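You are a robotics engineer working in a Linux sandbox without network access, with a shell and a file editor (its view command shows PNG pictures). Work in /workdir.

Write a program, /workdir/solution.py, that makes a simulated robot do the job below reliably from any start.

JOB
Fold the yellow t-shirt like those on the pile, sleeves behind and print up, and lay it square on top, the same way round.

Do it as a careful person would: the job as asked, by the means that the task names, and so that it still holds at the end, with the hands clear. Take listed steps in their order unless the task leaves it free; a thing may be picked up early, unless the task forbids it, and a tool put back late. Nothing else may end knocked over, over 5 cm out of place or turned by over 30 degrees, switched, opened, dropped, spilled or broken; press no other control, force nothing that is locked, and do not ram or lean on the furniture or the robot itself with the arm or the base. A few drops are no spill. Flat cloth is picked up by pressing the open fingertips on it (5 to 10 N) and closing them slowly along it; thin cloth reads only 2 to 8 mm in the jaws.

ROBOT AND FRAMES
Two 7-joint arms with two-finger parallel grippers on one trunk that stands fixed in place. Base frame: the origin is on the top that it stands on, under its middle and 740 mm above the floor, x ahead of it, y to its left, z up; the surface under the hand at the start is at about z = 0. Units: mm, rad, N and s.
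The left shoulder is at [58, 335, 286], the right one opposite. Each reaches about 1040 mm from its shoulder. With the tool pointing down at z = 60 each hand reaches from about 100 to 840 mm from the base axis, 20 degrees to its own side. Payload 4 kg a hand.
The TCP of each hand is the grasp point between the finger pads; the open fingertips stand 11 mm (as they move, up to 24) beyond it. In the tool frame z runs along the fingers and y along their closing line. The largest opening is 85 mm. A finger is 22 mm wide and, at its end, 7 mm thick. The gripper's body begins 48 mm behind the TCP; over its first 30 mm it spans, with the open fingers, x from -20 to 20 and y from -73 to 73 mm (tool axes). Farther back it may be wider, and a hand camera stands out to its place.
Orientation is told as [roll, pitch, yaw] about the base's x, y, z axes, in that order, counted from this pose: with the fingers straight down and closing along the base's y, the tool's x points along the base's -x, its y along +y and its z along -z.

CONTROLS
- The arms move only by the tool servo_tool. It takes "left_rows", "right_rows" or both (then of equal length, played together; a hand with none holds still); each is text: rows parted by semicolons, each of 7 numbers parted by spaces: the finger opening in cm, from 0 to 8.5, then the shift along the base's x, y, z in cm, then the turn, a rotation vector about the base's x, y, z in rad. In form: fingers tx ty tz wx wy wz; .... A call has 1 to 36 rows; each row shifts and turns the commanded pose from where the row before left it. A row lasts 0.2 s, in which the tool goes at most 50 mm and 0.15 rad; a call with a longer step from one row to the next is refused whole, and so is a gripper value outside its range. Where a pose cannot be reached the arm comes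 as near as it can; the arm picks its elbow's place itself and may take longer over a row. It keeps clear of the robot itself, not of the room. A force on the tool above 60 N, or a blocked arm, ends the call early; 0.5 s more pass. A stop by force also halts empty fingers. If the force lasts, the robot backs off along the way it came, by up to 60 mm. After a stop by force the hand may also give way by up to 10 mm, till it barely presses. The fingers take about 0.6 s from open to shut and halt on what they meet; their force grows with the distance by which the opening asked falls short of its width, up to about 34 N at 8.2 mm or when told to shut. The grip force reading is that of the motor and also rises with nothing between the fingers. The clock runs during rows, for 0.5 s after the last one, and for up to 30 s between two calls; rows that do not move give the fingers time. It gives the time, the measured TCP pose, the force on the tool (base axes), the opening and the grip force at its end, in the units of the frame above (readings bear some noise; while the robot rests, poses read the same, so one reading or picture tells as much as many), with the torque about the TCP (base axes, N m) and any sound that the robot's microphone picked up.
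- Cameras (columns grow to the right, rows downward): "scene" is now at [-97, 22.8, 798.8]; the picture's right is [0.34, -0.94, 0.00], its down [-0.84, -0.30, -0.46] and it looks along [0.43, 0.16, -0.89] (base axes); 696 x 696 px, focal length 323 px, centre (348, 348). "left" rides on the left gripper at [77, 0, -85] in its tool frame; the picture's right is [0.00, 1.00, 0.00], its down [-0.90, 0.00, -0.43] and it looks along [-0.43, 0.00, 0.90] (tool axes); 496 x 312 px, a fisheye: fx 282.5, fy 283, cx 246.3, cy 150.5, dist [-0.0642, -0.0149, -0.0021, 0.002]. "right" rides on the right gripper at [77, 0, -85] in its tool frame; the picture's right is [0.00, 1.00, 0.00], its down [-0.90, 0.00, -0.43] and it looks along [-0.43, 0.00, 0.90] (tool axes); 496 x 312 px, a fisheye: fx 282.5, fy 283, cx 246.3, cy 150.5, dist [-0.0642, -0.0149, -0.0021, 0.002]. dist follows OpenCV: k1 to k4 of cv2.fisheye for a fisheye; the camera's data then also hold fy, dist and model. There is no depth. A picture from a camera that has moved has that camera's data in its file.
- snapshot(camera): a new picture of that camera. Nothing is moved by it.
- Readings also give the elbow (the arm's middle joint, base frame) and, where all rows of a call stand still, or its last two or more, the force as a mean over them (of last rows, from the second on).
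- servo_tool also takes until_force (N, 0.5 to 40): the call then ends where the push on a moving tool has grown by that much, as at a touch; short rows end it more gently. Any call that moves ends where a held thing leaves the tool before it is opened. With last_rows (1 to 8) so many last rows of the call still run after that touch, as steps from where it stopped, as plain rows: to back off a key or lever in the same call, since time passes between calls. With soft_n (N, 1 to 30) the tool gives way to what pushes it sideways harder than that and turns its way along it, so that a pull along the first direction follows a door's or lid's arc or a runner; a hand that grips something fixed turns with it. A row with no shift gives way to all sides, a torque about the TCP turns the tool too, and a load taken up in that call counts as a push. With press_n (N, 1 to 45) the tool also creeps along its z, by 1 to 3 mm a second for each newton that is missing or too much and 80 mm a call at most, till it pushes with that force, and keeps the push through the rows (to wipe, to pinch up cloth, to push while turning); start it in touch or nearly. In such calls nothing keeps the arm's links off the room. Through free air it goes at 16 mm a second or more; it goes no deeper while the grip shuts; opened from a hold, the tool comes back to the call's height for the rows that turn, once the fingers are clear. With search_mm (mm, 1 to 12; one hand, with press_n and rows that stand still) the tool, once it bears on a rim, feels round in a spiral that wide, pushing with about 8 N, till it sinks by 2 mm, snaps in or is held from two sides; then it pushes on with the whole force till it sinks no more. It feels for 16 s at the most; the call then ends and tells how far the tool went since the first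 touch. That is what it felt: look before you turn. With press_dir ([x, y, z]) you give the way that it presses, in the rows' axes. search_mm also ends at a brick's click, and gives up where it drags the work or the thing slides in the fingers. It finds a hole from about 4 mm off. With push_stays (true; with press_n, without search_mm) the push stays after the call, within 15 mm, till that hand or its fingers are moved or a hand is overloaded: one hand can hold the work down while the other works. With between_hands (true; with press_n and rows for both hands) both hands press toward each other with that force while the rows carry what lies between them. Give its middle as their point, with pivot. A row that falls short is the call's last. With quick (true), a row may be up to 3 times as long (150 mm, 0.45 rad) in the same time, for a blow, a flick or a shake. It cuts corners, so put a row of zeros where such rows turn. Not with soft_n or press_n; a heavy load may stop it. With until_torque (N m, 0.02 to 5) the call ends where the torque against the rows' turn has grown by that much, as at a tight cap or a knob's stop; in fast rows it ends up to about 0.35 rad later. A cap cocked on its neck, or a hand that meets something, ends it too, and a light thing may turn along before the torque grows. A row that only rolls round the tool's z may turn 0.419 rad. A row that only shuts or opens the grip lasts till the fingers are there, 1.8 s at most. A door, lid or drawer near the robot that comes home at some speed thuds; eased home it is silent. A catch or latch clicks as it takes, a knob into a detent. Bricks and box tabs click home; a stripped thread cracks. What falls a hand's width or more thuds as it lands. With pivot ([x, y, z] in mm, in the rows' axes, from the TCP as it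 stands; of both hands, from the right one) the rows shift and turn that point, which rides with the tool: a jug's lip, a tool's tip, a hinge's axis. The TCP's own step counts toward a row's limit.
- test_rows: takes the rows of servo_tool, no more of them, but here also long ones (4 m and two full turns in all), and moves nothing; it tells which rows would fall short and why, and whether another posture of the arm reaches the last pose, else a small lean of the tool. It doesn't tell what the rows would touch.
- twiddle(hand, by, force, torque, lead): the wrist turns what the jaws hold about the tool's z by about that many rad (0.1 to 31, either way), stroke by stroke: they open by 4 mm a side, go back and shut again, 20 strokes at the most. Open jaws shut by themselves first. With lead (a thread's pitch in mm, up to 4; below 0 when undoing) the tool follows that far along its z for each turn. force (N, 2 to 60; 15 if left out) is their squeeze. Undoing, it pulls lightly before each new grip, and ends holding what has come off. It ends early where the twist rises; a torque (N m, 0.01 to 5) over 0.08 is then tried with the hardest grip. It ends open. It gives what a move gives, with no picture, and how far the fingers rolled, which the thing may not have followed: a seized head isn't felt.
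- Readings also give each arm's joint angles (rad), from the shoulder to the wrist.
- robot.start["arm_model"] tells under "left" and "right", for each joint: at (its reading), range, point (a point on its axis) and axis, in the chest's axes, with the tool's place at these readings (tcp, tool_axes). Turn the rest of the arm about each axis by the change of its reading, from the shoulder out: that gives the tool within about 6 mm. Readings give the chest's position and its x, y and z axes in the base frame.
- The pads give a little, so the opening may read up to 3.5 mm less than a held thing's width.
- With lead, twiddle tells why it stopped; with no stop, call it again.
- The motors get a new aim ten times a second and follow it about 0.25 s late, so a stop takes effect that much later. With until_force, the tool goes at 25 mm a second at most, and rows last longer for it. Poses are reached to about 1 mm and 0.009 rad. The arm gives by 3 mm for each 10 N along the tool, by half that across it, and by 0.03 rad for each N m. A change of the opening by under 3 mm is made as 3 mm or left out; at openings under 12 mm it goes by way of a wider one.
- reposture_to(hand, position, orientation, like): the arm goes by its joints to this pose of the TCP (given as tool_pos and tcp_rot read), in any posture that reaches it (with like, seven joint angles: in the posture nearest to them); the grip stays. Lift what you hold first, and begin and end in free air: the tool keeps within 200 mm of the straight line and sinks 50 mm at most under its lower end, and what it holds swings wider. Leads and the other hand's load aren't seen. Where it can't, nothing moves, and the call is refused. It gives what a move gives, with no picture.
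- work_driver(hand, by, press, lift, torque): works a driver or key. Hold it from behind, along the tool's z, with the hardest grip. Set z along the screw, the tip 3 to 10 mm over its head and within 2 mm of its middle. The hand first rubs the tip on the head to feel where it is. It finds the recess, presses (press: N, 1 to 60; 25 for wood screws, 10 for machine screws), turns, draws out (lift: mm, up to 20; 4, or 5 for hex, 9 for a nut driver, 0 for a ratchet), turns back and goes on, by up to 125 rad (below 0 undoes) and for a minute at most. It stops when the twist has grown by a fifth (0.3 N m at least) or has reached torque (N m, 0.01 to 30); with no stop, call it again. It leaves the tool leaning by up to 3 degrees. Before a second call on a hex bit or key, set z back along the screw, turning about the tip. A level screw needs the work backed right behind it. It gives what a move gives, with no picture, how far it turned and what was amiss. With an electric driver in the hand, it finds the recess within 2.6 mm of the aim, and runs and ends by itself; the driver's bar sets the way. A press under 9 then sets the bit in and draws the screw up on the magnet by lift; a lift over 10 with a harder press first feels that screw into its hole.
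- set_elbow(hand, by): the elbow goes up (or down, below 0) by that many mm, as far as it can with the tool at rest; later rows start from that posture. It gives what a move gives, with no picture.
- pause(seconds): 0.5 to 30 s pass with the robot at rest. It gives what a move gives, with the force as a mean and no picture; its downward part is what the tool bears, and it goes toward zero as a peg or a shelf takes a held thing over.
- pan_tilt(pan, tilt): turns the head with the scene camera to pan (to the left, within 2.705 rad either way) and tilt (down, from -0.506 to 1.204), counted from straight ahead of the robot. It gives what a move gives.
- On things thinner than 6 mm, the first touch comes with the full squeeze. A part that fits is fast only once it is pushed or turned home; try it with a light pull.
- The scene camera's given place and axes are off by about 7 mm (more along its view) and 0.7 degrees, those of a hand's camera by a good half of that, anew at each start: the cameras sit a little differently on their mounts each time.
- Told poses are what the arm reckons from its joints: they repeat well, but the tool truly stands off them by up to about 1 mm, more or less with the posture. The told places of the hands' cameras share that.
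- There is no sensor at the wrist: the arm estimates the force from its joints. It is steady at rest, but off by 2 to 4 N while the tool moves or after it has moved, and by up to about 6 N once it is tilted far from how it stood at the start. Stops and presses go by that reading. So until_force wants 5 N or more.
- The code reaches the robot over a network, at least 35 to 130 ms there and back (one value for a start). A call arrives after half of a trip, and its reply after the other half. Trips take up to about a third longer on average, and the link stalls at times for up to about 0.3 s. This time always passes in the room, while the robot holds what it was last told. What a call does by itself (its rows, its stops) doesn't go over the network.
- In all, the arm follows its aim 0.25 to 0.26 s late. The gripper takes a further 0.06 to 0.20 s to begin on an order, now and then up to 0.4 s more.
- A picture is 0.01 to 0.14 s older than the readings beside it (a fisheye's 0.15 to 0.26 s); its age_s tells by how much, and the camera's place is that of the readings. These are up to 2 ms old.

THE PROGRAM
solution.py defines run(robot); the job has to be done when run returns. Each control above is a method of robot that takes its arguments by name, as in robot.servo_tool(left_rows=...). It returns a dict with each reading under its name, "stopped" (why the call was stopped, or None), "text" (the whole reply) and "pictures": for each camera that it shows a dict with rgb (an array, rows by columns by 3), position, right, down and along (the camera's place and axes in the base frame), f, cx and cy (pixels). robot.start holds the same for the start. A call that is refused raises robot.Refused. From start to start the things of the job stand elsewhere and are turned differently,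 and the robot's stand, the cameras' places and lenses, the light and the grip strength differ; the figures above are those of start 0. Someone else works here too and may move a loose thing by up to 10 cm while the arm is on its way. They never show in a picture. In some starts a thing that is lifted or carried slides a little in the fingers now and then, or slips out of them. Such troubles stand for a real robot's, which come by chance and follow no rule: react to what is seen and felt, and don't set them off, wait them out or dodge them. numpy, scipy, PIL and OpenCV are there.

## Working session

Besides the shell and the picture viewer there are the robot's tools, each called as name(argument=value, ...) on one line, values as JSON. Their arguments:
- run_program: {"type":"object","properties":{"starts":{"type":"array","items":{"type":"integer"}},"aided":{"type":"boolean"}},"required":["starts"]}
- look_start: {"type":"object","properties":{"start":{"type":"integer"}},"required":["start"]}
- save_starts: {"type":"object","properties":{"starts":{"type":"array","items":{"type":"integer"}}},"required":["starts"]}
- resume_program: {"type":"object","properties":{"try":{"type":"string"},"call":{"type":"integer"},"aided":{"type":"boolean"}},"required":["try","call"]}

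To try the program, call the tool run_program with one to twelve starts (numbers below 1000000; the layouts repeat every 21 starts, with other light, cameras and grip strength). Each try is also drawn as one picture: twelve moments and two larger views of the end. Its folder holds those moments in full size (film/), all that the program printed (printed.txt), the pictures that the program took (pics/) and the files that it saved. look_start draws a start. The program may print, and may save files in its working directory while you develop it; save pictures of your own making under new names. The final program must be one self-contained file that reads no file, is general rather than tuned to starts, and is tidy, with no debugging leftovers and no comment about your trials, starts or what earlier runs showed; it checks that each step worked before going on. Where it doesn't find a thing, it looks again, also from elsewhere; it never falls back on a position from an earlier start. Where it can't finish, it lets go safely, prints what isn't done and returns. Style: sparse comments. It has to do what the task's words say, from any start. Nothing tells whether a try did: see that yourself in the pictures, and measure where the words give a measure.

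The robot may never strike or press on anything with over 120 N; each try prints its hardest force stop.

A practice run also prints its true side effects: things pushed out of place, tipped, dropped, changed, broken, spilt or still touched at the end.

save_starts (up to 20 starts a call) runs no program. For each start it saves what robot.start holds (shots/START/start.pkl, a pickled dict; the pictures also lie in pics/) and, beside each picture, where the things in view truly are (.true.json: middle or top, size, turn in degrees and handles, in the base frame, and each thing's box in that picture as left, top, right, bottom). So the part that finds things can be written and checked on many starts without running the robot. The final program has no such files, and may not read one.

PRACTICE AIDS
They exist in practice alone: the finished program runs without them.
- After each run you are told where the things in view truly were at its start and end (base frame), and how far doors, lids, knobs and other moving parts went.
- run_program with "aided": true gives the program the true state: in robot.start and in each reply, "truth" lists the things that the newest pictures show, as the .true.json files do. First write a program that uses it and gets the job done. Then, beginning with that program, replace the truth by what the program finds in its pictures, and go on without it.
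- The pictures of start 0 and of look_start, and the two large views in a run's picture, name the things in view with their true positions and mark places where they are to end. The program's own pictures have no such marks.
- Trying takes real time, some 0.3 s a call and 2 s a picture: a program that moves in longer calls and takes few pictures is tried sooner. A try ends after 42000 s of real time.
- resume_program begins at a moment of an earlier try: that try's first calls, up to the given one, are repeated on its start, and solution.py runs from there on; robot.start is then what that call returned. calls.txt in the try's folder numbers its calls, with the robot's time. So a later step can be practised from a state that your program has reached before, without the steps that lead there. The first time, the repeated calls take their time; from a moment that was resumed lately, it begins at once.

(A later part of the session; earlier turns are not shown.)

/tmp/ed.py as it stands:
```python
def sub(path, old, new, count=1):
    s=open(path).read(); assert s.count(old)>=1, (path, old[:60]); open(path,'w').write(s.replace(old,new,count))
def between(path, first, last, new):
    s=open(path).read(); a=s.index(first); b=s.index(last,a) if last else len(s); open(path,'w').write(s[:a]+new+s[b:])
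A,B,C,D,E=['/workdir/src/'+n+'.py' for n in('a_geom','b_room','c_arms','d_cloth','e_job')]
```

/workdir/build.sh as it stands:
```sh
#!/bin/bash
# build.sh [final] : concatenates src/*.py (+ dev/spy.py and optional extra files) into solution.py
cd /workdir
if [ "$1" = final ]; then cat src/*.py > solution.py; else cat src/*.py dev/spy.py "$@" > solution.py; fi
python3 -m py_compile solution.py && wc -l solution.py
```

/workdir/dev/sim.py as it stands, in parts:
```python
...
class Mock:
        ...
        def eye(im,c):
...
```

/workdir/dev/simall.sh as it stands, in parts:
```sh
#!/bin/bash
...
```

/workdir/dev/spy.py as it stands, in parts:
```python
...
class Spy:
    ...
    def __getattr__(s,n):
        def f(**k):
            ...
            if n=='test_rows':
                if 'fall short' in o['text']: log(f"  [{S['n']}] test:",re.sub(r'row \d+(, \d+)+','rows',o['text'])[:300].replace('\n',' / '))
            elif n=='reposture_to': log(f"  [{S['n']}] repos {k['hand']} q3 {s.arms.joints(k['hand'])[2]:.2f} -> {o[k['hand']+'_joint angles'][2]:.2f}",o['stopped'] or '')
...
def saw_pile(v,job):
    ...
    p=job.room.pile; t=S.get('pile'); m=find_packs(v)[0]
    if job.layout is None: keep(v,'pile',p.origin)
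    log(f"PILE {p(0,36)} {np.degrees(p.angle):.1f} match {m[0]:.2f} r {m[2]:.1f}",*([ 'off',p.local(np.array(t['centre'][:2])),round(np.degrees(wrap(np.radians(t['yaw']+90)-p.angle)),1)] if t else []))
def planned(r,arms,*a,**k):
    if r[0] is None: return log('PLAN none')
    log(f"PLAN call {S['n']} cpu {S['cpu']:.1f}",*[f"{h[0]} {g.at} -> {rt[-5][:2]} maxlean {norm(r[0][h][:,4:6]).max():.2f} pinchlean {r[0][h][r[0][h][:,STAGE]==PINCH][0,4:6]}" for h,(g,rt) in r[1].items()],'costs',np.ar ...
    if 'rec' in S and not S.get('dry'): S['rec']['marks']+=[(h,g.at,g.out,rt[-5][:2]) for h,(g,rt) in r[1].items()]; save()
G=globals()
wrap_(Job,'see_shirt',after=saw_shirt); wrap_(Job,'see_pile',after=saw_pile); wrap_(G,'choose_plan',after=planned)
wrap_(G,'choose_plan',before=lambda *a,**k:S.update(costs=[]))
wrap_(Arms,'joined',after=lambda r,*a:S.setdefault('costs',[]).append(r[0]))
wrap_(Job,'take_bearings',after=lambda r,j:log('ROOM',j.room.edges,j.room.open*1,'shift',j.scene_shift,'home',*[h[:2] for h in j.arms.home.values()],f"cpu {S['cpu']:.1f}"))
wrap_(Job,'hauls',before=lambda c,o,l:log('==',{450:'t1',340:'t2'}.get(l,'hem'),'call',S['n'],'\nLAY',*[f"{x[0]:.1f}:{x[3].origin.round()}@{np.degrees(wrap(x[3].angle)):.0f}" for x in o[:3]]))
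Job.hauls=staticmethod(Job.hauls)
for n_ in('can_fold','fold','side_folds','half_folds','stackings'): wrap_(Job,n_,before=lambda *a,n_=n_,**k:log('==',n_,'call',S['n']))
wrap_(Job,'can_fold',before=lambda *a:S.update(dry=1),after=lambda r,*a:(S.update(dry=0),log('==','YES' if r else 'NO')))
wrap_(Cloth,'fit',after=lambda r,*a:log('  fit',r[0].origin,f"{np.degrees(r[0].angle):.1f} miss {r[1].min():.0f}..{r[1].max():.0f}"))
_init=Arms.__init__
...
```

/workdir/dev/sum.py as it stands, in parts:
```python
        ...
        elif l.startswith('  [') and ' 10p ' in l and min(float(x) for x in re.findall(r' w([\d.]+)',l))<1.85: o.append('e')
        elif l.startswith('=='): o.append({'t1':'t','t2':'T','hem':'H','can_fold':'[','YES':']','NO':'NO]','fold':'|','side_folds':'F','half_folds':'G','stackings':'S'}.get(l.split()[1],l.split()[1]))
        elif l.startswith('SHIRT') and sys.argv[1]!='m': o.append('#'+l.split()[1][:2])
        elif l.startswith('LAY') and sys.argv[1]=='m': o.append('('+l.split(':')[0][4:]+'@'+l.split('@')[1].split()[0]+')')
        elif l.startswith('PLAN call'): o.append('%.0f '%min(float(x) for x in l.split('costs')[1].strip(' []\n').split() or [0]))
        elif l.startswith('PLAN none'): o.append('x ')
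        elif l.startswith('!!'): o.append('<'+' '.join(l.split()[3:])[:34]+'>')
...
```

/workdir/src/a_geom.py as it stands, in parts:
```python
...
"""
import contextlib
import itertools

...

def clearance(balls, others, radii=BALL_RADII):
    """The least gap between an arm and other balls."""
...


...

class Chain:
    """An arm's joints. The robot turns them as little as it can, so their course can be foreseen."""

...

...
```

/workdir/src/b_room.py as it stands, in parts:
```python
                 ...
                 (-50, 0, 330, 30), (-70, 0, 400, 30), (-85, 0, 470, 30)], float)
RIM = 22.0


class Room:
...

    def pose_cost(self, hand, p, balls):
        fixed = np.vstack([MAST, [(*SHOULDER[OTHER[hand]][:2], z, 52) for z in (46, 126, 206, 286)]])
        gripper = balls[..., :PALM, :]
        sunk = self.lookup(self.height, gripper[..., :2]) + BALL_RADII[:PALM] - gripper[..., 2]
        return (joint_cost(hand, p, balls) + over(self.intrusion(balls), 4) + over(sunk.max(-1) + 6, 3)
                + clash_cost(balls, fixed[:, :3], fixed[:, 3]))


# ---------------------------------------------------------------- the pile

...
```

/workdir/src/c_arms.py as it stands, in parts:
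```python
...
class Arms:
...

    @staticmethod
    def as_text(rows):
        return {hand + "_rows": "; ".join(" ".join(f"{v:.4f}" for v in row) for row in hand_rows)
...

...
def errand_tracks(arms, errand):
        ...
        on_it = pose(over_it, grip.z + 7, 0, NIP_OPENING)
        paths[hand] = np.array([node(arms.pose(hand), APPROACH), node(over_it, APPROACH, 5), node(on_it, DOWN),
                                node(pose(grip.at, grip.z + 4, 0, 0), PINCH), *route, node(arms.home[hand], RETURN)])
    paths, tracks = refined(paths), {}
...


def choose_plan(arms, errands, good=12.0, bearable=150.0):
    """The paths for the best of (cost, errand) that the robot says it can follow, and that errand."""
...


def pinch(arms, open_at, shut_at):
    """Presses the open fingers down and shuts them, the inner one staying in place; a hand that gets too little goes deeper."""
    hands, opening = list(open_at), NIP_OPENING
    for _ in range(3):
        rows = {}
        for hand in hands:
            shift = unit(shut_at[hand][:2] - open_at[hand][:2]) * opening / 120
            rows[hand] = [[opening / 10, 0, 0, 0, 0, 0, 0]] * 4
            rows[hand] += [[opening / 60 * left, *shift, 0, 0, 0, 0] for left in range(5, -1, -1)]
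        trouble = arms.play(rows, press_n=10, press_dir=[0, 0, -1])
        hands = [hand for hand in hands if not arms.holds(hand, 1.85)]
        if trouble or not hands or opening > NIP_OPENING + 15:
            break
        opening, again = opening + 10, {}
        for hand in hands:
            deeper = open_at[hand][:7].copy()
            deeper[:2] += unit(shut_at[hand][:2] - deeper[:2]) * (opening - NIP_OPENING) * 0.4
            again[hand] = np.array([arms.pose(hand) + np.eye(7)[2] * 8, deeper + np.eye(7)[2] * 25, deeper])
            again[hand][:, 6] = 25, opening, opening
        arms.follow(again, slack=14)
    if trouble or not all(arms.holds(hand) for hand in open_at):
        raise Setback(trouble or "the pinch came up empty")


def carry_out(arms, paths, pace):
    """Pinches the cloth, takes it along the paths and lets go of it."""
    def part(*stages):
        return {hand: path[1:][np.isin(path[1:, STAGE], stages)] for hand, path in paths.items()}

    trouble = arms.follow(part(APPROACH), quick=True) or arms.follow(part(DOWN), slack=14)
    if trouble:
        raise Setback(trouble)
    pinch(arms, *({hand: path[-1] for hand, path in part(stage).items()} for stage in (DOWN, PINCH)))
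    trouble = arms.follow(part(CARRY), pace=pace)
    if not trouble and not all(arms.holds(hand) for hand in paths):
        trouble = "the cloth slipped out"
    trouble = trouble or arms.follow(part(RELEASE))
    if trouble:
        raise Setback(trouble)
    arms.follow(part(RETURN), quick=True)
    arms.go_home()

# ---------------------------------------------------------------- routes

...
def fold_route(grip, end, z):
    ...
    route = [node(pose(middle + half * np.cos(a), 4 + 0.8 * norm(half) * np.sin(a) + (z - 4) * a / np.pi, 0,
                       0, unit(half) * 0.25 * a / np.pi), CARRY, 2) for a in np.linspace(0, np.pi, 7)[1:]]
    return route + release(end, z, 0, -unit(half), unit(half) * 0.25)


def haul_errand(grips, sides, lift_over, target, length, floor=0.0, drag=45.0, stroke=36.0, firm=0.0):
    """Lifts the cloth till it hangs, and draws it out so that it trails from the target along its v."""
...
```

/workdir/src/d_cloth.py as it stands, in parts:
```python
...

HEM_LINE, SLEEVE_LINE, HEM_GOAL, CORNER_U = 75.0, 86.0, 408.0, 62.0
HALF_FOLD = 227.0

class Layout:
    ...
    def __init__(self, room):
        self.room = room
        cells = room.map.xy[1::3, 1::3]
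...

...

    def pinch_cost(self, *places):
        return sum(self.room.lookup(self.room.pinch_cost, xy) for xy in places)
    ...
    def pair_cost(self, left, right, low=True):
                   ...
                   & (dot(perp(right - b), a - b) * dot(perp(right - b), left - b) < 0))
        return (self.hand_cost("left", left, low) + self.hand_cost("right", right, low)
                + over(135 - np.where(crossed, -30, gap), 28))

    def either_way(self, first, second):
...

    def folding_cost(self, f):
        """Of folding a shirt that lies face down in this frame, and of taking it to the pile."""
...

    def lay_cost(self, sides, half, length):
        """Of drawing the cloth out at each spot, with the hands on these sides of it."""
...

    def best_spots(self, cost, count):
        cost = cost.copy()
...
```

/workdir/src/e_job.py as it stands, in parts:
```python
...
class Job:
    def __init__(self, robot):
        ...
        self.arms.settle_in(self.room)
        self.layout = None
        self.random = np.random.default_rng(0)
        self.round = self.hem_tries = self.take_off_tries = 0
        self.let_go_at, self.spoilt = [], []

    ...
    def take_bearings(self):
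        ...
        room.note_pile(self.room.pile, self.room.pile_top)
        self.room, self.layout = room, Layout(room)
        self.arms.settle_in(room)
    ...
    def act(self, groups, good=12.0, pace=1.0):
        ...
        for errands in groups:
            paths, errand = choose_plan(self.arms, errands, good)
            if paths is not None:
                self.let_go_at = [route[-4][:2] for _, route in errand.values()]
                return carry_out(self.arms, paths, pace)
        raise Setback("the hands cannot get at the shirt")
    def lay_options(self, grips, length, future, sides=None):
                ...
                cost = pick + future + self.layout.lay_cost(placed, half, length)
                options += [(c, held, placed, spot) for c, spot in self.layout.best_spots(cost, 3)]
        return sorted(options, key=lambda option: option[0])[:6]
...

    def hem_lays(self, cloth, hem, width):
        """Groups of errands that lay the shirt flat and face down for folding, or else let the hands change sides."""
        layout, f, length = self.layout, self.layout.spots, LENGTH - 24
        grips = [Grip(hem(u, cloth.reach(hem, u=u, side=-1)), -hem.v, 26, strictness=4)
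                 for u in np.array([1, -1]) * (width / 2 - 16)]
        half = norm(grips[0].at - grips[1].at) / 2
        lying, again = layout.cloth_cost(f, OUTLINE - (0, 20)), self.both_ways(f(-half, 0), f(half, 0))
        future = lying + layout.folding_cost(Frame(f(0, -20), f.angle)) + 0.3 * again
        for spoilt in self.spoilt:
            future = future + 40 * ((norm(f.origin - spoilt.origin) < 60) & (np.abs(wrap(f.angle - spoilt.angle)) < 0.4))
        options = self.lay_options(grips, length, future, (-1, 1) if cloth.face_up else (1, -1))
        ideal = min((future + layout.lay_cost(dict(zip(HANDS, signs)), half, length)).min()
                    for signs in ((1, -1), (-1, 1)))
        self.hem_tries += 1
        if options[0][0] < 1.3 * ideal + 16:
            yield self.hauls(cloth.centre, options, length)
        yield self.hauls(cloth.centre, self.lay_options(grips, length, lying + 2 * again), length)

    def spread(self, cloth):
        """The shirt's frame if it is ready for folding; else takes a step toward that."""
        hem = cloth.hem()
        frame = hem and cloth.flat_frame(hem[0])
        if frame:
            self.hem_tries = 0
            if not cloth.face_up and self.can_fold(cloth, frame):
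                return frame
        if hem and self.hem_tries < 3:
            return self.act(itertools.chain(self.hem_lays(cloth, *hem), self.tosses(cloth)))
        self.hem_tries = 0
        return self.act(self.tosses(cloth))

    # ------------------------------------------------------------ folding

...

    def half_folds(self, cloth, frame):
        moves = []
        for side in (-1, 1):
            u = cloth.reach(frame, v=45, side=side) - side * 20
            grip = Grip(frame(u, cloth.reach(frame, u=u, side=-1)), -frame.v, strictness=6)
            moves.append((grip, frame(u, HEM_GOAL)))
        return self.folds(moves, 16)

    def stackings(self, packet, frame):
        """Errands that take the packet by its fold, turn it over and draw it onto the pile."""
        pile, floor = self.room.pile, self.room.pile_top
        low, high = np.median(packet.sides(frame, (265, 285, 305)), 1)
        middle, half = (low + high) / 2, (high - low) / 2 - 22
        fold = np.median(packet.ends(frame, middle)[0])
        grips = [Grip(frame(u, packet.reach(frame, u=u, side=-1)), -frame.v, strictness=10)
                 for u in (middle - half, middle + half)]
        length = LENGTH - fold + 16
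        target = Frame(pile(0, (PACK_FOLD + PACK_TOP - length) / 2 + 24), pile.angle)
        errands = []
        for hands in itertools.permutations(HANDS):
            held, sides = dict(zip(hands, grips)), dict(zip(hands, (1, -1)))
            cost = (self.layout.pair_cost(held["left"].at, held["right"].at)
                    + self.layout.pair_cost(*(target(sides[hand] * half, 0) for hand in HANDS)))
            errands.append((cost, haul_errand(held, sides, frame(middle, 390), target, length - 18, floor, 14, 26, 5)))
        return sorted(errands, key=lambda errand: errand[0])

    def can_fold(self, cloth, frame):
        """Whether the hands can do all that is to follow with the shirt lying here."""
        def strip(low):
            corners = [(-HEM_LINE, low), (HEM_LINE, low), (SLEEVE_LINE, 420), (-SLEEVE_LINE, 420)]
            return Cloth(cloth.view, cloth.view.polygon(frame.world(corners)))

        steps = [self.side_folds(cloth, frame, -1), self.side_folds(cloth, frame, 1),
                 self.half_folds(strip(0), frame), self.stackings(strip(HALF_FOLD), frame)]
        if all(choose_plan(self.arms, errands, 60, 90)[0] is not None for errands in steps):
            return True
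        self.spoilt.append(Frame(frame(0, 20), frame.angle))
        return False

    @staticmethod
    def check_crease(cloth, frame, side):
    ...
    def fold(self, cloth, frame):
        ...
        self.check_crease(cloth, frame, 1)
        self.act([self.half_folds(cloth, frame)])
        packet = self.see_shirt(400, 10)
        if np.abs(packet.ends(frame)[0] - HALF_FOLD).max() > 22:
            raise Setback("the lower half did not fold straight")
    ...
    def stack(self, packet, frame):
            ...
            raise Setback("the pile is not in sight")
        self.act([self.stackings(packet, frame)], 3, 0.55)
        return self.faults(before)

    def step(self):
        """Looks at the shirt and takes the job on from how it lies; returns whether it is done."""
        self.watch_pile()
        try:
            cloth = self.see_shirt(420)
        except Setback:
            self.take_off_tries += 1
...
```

```bash
cd /workdir && cat > /tmp/p.py <<'E'
exec(open('/tmp/ed.py').read())
# --- own base
between(A,'def clearance','class Chain','''def clearance(balls, others, radii=BALL_RADII, count=MOVING):
    """The least gap between the first so many balls of an arm and other balls."""
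    squares = ((balls[..., :count, :] ** 2).sum(-1)[..., None] + (others ** 2).sum(-1)[..., None, :]
               - 2 * balls[..., :count, :] @ np.swapaxes(others, -1, -2))
    return (np.sqrt(np.maximum(squares, 0)) - BALL_RADII[:count, None] - radii).min((-1, -2))


def clash_cost(*args):
    return over(20 - clearance(*args), 9)


''')
between(B,'    def pose_cost','# ---------------------------------------------------------------- the pile','''    def pose_cost(self, hand, p, balls):
        fixed, gripper = np.vstack([MAST, BASES[OTHER[hand]]]), balls[..., :PALM, :]
        sunk = self.lookup(self.height, gripper[..., :2]) + BALL_RADII[:PALM] - gripper[..., 2]
        return (joint_cost(hand, p, balls) + over(self.intrusion(balls), 4) + over(sunk.max(-1) + 6, 3)
                + clash_cost(balls, fixed[:, :3], fixed[:, 3])
                + clash_cost(balls, BASES[hand][:, :3], BASES[hand][:, 3], WRIST))


''')
sub(B,"RIM = 22.0\n",'BASES = {hand: np.array([(*SHOULDER[hand][:2], z, 52) for z in (30, 95, 160, 225, 286)]) for hand in HANDS}\n')
# --- planner
between(C,'def choose_plan','def pinch','''Plan = collections.namedtuple("Plan", "cost paths errand")


def choose_plan(arms, errands, good=12.0, bearable=150.0):
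    """The plan for the best of (cost, errand) that the robot says it can follow, or None."""
    plans = []
    for extra, errand in errands:
        tracks, best = errand_tracks(arms, errand), bearable
        for picked in sorted(itertools.product(*tracks.values()), key=lambda p: sum(t.bound for t in p))[:8]:
            if sum(track.bound for track in picked) < best:
                plan = Plan(*arms.joined(dict(zip(tracks, picked))), errand)
                if plan.cost < good:
                    if arms.in_reach(plan.paths):
                        return plan
                elif plan.cost < bearable:
                    plans.append((extra + plan.cost, plan))
                    best = min(best, plan.cost + 5)
    return next((plan for _, plan in sorted(plans, key=lambda pair: pair[0])[:14] if arms.in_reach(plan.paths)), None)


''')
sub(A,"import contextlib\n","import collections\nimport contextlib\n")
sub(C,"node(on_it, DOWN),","node(on_it, DOWN, grip.strictness),")
sub(C,'''                                node(pose(grip.at, grip.z + 4, 0, 0), PINCH), *route, node(arms.home[hand], RETURN)])''',
'''                                node(pose(grip.at, grip.z + 4, 0, 0), PINCH, grip.strictness), *route,
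                                node(arms.home[hand], RETURN)])''')
between(C,'def pinch','# ---------------------------------------------------------------- routes','''def pinch(arms, open_at, shut_at):
    """Presses the open fingers down and shuts them, the inner one staying in place.

    A hand that gets too little tries again deeper in the cloth; returns each hand's shift.
    """
    inward = {hand: unit(shut_at[hand][:2] - open_at[hand][:2]) for hand in open_at}
    hands, shifts = list(open_at), {}
    for wider in (0, 10, 20):
        opening, again, rows = NIP_OPENING + wider, {}, {}
        for hand in hands:
            shifts[hand] = inward[hand] * 0.9 * wider
            deeper = open_at[hand][:7] + np.r_[inward[hand] * 0.4 * wider, np.zeros(5)]
            again[hand] = np.array([arms.pose(hand) + np.eye(7)[2] * 8, deeper + np.eye(7)[2] * 25, deeper])
            again[hand][:, 6] = 25, opening, opening
            rows[hand] = [[opening / 10, 0, 0, 0, 0, 0, 0]] * 4
            rows[hand] += [[opening / 60 * left, *inward[hand] * opening / 120, 0, 0, 0, 0] for left in range(5, -1, -1)]
        if wider:
            arms.follow(again, slack=14)
        trouble = arms.play(rows, press_n=10, press_dir=[0, 0, -1])
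        hands = [hand for hand in hands if not arms.holds(hand, 1.85)]
        if trouble or not hands:
            break
    if trouble or not all(arms.holds(hand) for hand in open_at):
        raise Setback(trouble or "the pinch came up empty")
    return shifts


def carry_out(arms, paths, pace):
    """Pinches the cloth, takes it along the paths and lets go of it."""
    def part(*stages):
        return {hand: path[1:][np.isin(path[1:, STAGE], stages)] for hand, path in paths.items()}

    trouble = arms.follow(part(APPROACH), quick=True) or arms.follow(part(DOWN), slack=14)
    if trouble:
        raise Setback(trouble)
    shifts = pinch(arms, *({hand: path[-1] for hand, path in part(stage).items()} for stage in (DOWN, PINCH)))
    carry, leave = part(CARRY), part(RELEASE)
    for hand, shift in shifts.items():
        back = unit(carry[hand][-1, :2] - leave[hand][-1, :2]) * norm(shift)
        carry[hand][:, :2] += np.linspace(shift, back, len(carry[hand]))
        leave[hand][:, :2] += back
    trouble = arms.follow(carry, pace=pace)
    if not trouble and not all(arms.holds(hand) for hand in paths):
        trouble = "the cloth slipped out"
    trouble = trouble or arms.follow(leave, slack=25)
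    if trouble:
        raise Setback(trouble)
    arms.follow(part(RETURN), quick=True)
    arms.go_home()


''')
sub(C,'''                       0, unit(half) * 0.25 * a / np.pi), CARRY, 2) for a''','''                       0, unit(half) * 0.25 * a / np.pi), CARRY, grip.strictness) for a''') if 0 else None
sub(C,"CARRY, 2) for a in np.linspace(0, np.pi, 7)[1:]]","CARRY, grip.strictness / 2)\n             for a in np.linspace(0, np.pi, 7)[1:]]")
between(C,'def haul_errand',None,'''def haul_errand(grips, sides, lift_over, target, length, floors=(0.0, 0.0), drag=45.0, stroke=36.0, firm=0.0):
    """Lifts the cloth till it hangs, and draws it out so that it trails from the target along its v.

    The floors are the heights at which its lower end and the hands come down.
    """
    start = np.mean([grip.at for grip in grips.values()], 0)
    turn = 0.0
    if len(grips) == 2:
        bar = grips["left"].at - grips["right"].at
        turn = wrap(heading(target.u * sides["left"]) - np.pi / 2) - wrap(heading(bar) - np.pi / 2)
    base, floor = max(grip.z for grip in grips.values()), floors[1]
    top, touch = length + max(floor + 35, base + 20, 45), target(0, length + drag)
    steps = [(start + (lift_over - start) * 0.2, base + 0.3 * length, 0), (lift_over, top, 0)]
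    count = 1 + int(abs(turn) / 0.45)
    steps += [(lift_over + (touch - lift_over) * k / count, top, turn * k / count) for k in range(1, count + 1)]
    steps += [(touch - target.v * 12, floors[0] + length - 12, turn), (target(0, 40), floor + 32, turn),
              (target.origin, floor + 10, turn)]
    errand = {}
    for hand, grip in grips.items():
        arm = grip.at - start
        route = [node(pose(centre + norm(arm) * way(heading(arm) + angle), z, angle), CARRY, firm)
                 for centre, z, angle in steps]
        route[-1][FIRM] = max(firm, 3)
        errand[hand] = grip, route + release(route[-1][:2], floor + 8, turn, -target.v, stroke=stroke)
    return errand


def draw_route(grip, end):
    """Draws a pinched edge along, just above what it lies on."""
    route = [node(pose(xy, grip.z + rise, 0), CARRY, 5)
             for xy, rise in ((grip.at + grip.out * 10, 22), (end - grip.out * 10, 22), (end, 10))]
    return route + release(end, grip.z + 8, 0, grip.out, stroke=26)
''')
# --- layout
sub(D,"HEM_LINE, SLEEVE_LINE, HEM_GOAL, CORNER_U = 75.0, 86.0, 408.0, 62.0\nHALF_FOLD = 227.0","HEM_LINE, SLEEVE_LINE, HALF_FOLD, HEM_GOAL, CORNER_U = 69.0, 85.0, 227.0, 408.0, 62.0\nHEM_HOLD, HEM_HANG, PACK_HOLD = 16.0, 412.0, -52.0")
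sub(D,'''        return (self.hand_cost("left", left, low) + self.hand_cost("right", right, low)
                + over(135 - np.where(crossed, -30, gap), 28))
''','''        # Hands that are close together have to turn their cameras away from each other.
        wound = sum(np.minimum(over(np.abs(wrap(heading(own - other) - azimuth(hand, own))) - 2.3, 0.25), 5)
                    for hand, own, other in (("left", left, right), ("right", right, left)))
        return (self.hand_cost("left", left, low) + self.hand_cost("right", right, low)
                + over(135 - np.where(crossed, -30, gap), 28) + wound * (norm(left - right) < 170))
''')
between(D,'    def folding_cost','    def lay_cost','''    def pile_cost(self, short):
        """Of laying the packet so far short of its place on the pile, for either way of the hands."""
        return self.either_way(*[[self.room.pile(s * CORNER_U, v + short) for v in (PACK_HOLD, 140)] for s in (1, -1)])

    def shortfalls(self):
        """How far short the packet may be laid, to be drawn on by one hand; the best first."""
        return sorted((0, 70, 120, 170), key=lambda short: self.pile_cost(short).min() + (short > 0) * 35 + short / 20)

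    def place_cost(self, f):
        """Of a shirt lying in this frame, to be pinched there and turned to the pile's direction."""
        return (self.cloth_cost(f, OUTLINE) + 2 * wrap(f.angle - self.room.pile.angle - np.pi) ** 2
                + sum(self.pinch_cost(f(s * 145, 25), f(s * 195, 295), f(s * CORNER_U, -10)) for s in (-1, 1)))

    def folding_cost(self, f, short):
        """Of the hands' work on a shirt that lies face down in this frame."""
        cost = self.either_way(*[[f(s * CORNER_U, 20), f(s * CORNER_U, HEM_GOAL)] for s in (-1, 1)]).min(0)
        for s in (-1, 1):
            cost = cost + self.either_way([f(s * 135, 25), f(s * 40, 25)], [f(s * 190, 295), f(-s * 10, 295)]).min(0)
        here, there = self.either_way(*[[f(s * CORNER_U, HALF_FOLD + 20)] for s in (-1, 1)]), self.pile_cost(short)
        return cost + np.minimum(*(2 * a + b for a, b in zip(here, there - there.min())))

''')
between(D,'    def best_spots',None,'''    def near(self, spot, distance):
        return (norm(self.spots.origin - spot.origin) < distance) & (np.abs(wrap(self.spots.angle - spot.angle)) < 0.3)

    def best_spots(self, cost, count, apart=50):
        """Indices of the cheapest spots that are unlike each other."""
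        for _ in range(count):
            best = cost.argmin()
            yield best
            cost = np.where(self.near(self.spots[best], apart), np.inf, cost)
''')
# --- job
sub(E,"        self.layout = None\n","        self.layout = self.spot_cost = self.planned_for = None\n")
sub(E,"self.round = self.hem_tries = self.take_off_tries = 0","self.round = self.hem_tries = self.take_off_tries = self.short = 0\n        self.fair_cost = np.inf")
sub(E,"self.let_go_at, self.spoilt = [], []","self.let_go_at = []")
sub(E,'''            paths, errand = choose_plan(self.arms, errands, good)
            if paths is not None:
                self.let_go_at = [route[-4][:2] for _, route in errand.values()]
                return carry_out(self.arms, paths, pace)''','''            plan = choose_plan(self.arms, errands, good)
            if plan:
                self.let_go_at = [route[-5][:2] for _, route in plan.errand.values()]
                return carry_out(self.arms, plan.paths, pace)''')
sub(E,"options += [(c, held, placed, spot) for c, spot in self.layout.best_spots(cost, 3)]","options += [(cost[i], held, placed, self.layout.spots[i]) for i in self.layout.best_spots(cost, 3)]")
between(E,'    def hem_lays','    # ------------------------------------------------------------ folding','''    def hem_lays(self, cloth, hem, width):
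        """Groups of errands that lay the shirt flat and face down for folding, or else let the hands change sides."""
        layout, f = self.layout, self.layout.spots
        grips = [Grip(hem(u, cloth.reach(hem, u=u, side=-1)), -hem.v, 26, strictness=4)
                 for u in np.array([1, -1]) * (width / 2 - HEM_HOLD)]
        half = norm(grips[0].at - grips[1].at) / 2
        again = self.both_ways(f(-half, 0), f(half, 0))
        future = self.spot_cost - self.spot_cost.min() + 0.3 * again
        options = self.lay_options(grips, HEM_HANG, future, (-1, 1) if cloth.face_up else (1, -1))
        self.hem_tries += 1
        if options[0][0] < 1.3 * (future + layout.hem_lay_cost()).min() + 12 * self.hem_tries:
            yield self.hauls(cloth.centre, options, HEM_HANG)
        future = layout.cloth_cost(f, OUTLINE - (0, 20)) + 2 * again
        yield self.hauls(cloth.centre, self.lay_options(grips, HEM_HANG, future), HEM_HANG)

    def spread(self, cloth):
        """The shirt's frame if it is ready for folding; else takes a step toward that."""
        hem = cloth.hem()
        frame = hem and cloth.flat_frame(hem[0])
        if frame and not cloth.face_up:
            if self.rehearse(cloth, frame, self.fair_cost) < self.fair_cost:
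                self.hem_tries = 0
                return frame
            self.spot_cost = self.spot_cost + 12 * self.layout.near(Frame(frame(0, 20), frame.angle), 50)
            self.fair_cost += 8
        if hem and (frame or self.hem_tries < 3):
            return self.act(itertools.chain(self.hem_lays(cloth, *hem), self.tosses(cloth)))
        self.hem_tries = 0
        return self.act(self.tosses(cloth))

''')
sub(D,'''    def near(self''','''    def hem_lay_cost(self):
        return np.minimum(*(self.lay_cost(dict(zip(HANDS, signs)), HALF_WIDTH - HEM_HOLD, HEM_HANG)
                            for signs in ((1, -1), (-1, 1))))

    def near(self''')
between(E,'    def half_folds','    @staticmethod\n    def check_crease','''    def half_folds(self, cloth, frame):
        across = [cloth.reach(frame, v=45, side=side) - side * 12 for side in (-1, 1)]
        hem = np.array([cloth.reach(frame, u=u - np.sign(u) * 8, side=-1) for u in across])
        return self.folds([(Grip(frame(u, v), -frame.v, strictness=8), frame(u, HEM_GOAL + hem.mean() - v))
                           for u, v in zip(across, hem)], 16)

    def stackings(self, packet, frame):
        """Errands that take the packet by its fold, turn it over and draw it onto the pile."""
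        pile, top = self.room.pile, self.room.pile_top
        low, high = np.median(packet.sides(frame, (265, 285, 305)), 1)
        errands = []
        for worse, inset, drag, stroke in ((0, 20, 5, 26), (3, 14, -14, 14), (3, 28, -14, 14)):
            across = low + inset, high - inset
            fold = [packet.reach(frame, u=u, side=-1) for u in across]
            grips = [Grip(frame(u, v), -frame.v, strictness=10) for u, v in zip(across, fold)]
            half, length = (high - low) / 2 - inset, LENGTH - np.mean(fold) - 2
            target = Frame(pile(0, PACK_HOLD + self.short + (LENGTH - HALF_FOLD - length) / 2),
                           pile.angle + np.clip((fold[1] - fold[0]) / (2 * half), -0.08, 0.08))
            for hands in itertools.permutations(HANDS):
                held, sides = dict(zip(hands, grips)), dict(zip(hands, (1, -1)))
                cost = (self.layout.pair_cost(held["left"].at, held["right"].at)
                        + self.layout.pair_cost(*(target(sides[hand] * half, 0) for hand in HANDS)))
                errands.append((worse + cost, haul_errand(held, sides, frame((low + high) / 2, 390), target, length,
                                                          (top * (self.short == 0), top), drag, stroke, 5)))
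        errands.sort(key=lambda errand: errand[0])
        return [errand for errand in errands if errand[0] < errands[0][0] + 15]

    def drawings(self, start):
        """Errands that draw a packet, laid short with its fold here, to its place by one hand."""
        pile = self.room.pile
        grip = Grip(start - pile.v * 26, -pile.v, z=self.room.pile_top, strictness=10)
        route = draw_route(grip, pile(0, pile.local(grip.at)[1] - self.short))
        return sorted(((self.layout.hand_cost(hand, grip.at), {hand: (grip, route)}) for hand in HANDS),
                      key=lambda errand: errand[0])

    def rehearse(self, cloth, frame, limit):
        """The cost of all that is to follow with the shirt lying here; endless if it is over the limit."""
        def strip(low):
            corners = [(-HEM_LINE - 3, low), (HEM_LINE + 3, low), (SLEEVE_LINE + 3, 420), (-SLEEVE_LINE - 3, 420)]
            return Cloth(cloth.view, cloth.view.polygon(frame.world(corners)))

        cost = self.layout.place_cost(frame)
        for errands in (self.half_folds(strip(0), frame), self.stackings(strip(HALF_FOLD), frame),
                        self.side_folds(cloth, frame, -1), self.side_folds(cloth, frame, 1)):
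            plan = choose_plan(self.arms, errands, 7, min(limit - cost, 150))
            if plan is None:
                return np.inf
            cost += plan.cost
        return cost

    def choose_spots(self):
        """Rehearses the folding at the likeliest spots, and notes what it costs at each."""
        self.arms.go_home()
        self.planned_for, self.layout = self.room.pile, Layout(self.room)
        layout, view = self.layout, TopView(self.room.low, self.room.high, 0, 1.25)
        frames, laying = Frame(layout.spots(0, -20), layout.spots.angle), layout.hem_lay_cost()
        for self.short in layout.shortfalls():
            rough = laying + layout.place_cost(frames) + layout.folding_cost(frames, self.short)
            self.spot_cost = np.full(len(rough), np.inf)
            for i in layout.best_spots(rough, 14, 90):
                shirt = Cloth(view, view.polygon(frames[i].world(OUTLINE)))
                self.spot_cost[i] = self.rehearse(shirt, frames[i], self.spot_cost.min() + 15)
            self.fair_cost = 1.2 * self.spot_cost.min() + 18
            if self.fair_cost < np.inf:
                return
        raise Stuck("there is no room to fold it within reach of the pile")

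''')
sub(E,'''        self.act([self.half_folds(cloth, frame)])
''','''        self.act([self.half_folds(cloth, frame)], 5)
''')
sub(E,"if np.abs(packet.ends(frame)[0] - HALF_FOLD).max() > 22:","if np.abs(packet.ends(frame)[0] - HALF_FOLD).max() > 26:")
sub(E,'''        self.act([self.stackings(packet, frame)], 3, 0.55)
''','''        self.act([self.stackings(packet, frame)], 5, 0.55)
        if self.short:
            self.act([self.drawings(np.mean(self.let_go_at, 0))], 5, 0.4)
''')
sub(E,'''        self.watch_pile()
        try:''','''        self.watch_pile()
        if self.planned_for is None or norm(self.planned_for.origin - self.room.pile.origin) > 35:
            self.choose_spots()
        try:''')
sub(E,"self.room, self.layout = room, Layout(room)","self.room = room")
S='/workdir/dev/spy.py'
between(S,'def planned','G=globals()','''def planned(r,arms,*a,**k):
    costs=np.minimum(S.pop('costs',[]),999).round().astype(int)
    if S.get('dry'): return S['dry'].append(('x' if r is None else f'{r.cost:.0f}')+'!'*S.pop('nos',0))
    if r is None: return log('PLAN none',costs)
    log(f"PLAN call {S['n']} cpu {S['cpu']:.1f}",*[f"{h[0]} {g.at} -> {rt[-5][:2]} maxlean {norm(r.paths[h][:,4:6]).max():.2f}" for h,(g,rt) in r.errand.items()],'costs',r.cost.round(),costs)
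    if 'rec' in S: S['rec']['marks']+=[(h,g.at,g.out,rt[-5][:2]) for h,(g,rt) in r.errand.items()]; save()
def tested(ok,arms,paths):
    if ok: return
    S['nos']=S.get('nos',0)+1; S['k2']=S.get('k2',0)+1
    if S['k2']<60: pickle.dump((paths,{h:arms.joints(h) for h in HANDS},S.get('text')),open(f"no{S['k2']:02d}.pk",'wb'))
wrap_(Arms,'in_reach',after=tested)
''')
sub(S,"if 'fall short' in o['text']: log(","S['text']=o['text']\n                if 'fall short' in o['text']: log(")
between(S,"for n_ in('can_fold'","wrap_(Cloth,'fit'",'''for n_ in('fold','side_folds','half_folds','stackings','drawings'): wrap_(Job,n_,before=lambda *a,n_=n_,**k:S.get('dry') or log('==',n_,'call',S['n']))
def rehearsed(r,job,c,f,lim):
    log('SPOT' if S.get('choosing') else '== can',f"{r:.0f}/{min(lim,999):.0f}",f.origin.round(),f"@{np.degrees(wrap(f.angle)):.0f} short {job.short} place {job.layout.place_cost(f):.0f}",*S.pop('dry')[1:],f"cpu {S['cpu']:.0f}")
wrap_(Job,'rehearse',before=lambda *a:S.update(dry=[''],nos=0),after=rehearsed)
wrap_(Job,'choose_spots',before=lambda *a:S.update(choosing=1),after=lambda *a:(S.update(choosing=0),log('CHOSEN cpu',round(S['cpu']))))
''')
sub(S,"if job.layout is None: keep(v,'pile',p.origin)","if job.planned_for is None: keep(v,'pile',p.origin)")
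U='/workdir/dev/sum.py'
sub(U,"        elif l.startswith('=='):","        elif l.startswith('== can'): o.append('['+l.split()[2]+']')\n        elif l.startswith('=='):")
sub(U,"'stackings':'S'","'stackings':'S','drawings':'D'")
sub(U,"o.append('%.0f '%min(float(x) for x in l.split('costs')[1].strip(' []\\n').split() or [0]))","o.append('%.0f '%float(l.split('costs')[1].split()[0].strip('[]') or 0))")
E
python3 /tmp/p.py; ./build.sh && time dev/simall.sh 0 8; grep -h -E "SPOT|CHOSEN|Trace|Error" /tmp/m_start{0,8}/log.txt
```

```text
1734 solution.py
Still running in the background as job /tmp/bash_jobs.1000/a1f5d64d0714 (pid 7951).
```

```bash
cd /workdir; ls /tmp/bash_jobs.1000/a1f5d64d0714; cat /tmp/bash_jobs.1000/a1f5d64d0714/stdout | cut -c1-220 | tail -40; ps aux | grep -E "python|simall" | head; wc -l src/*.py; cat dev/simall.sh
```

```text
pid
stderr
stdout
waiter
1734 solution.py
agent     7959  0.0  0.1   5260  4240 ?        S    12:15   0:00 /bin/bash dev/simall.sh 0 8
agent     7962  0.0  0.0   3528  2408 ?        S    12:15   0:00 xargs -P2 -n1 python3 dev/sim.py
agent     7994  0.0  0.0   4320  2672 ?        S    12:26   0:00 grep -E python|simall
  359 src/a_geom.py
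  139 src/b_room.py
  469 src/c_arms.py
  213 src/d_cloth.py
  440 src/e_job.py
 1620 total
#!/bin/bash
cd /workdir; export OMP_NUM_THREADS=1 OPENBLAS_NUM_THREADS=1
echo "$@" | tr ' ' '\n' | xargs -P2 -n1 python3 dev/sim.py
python3 dev/sum.py m "$@"
```

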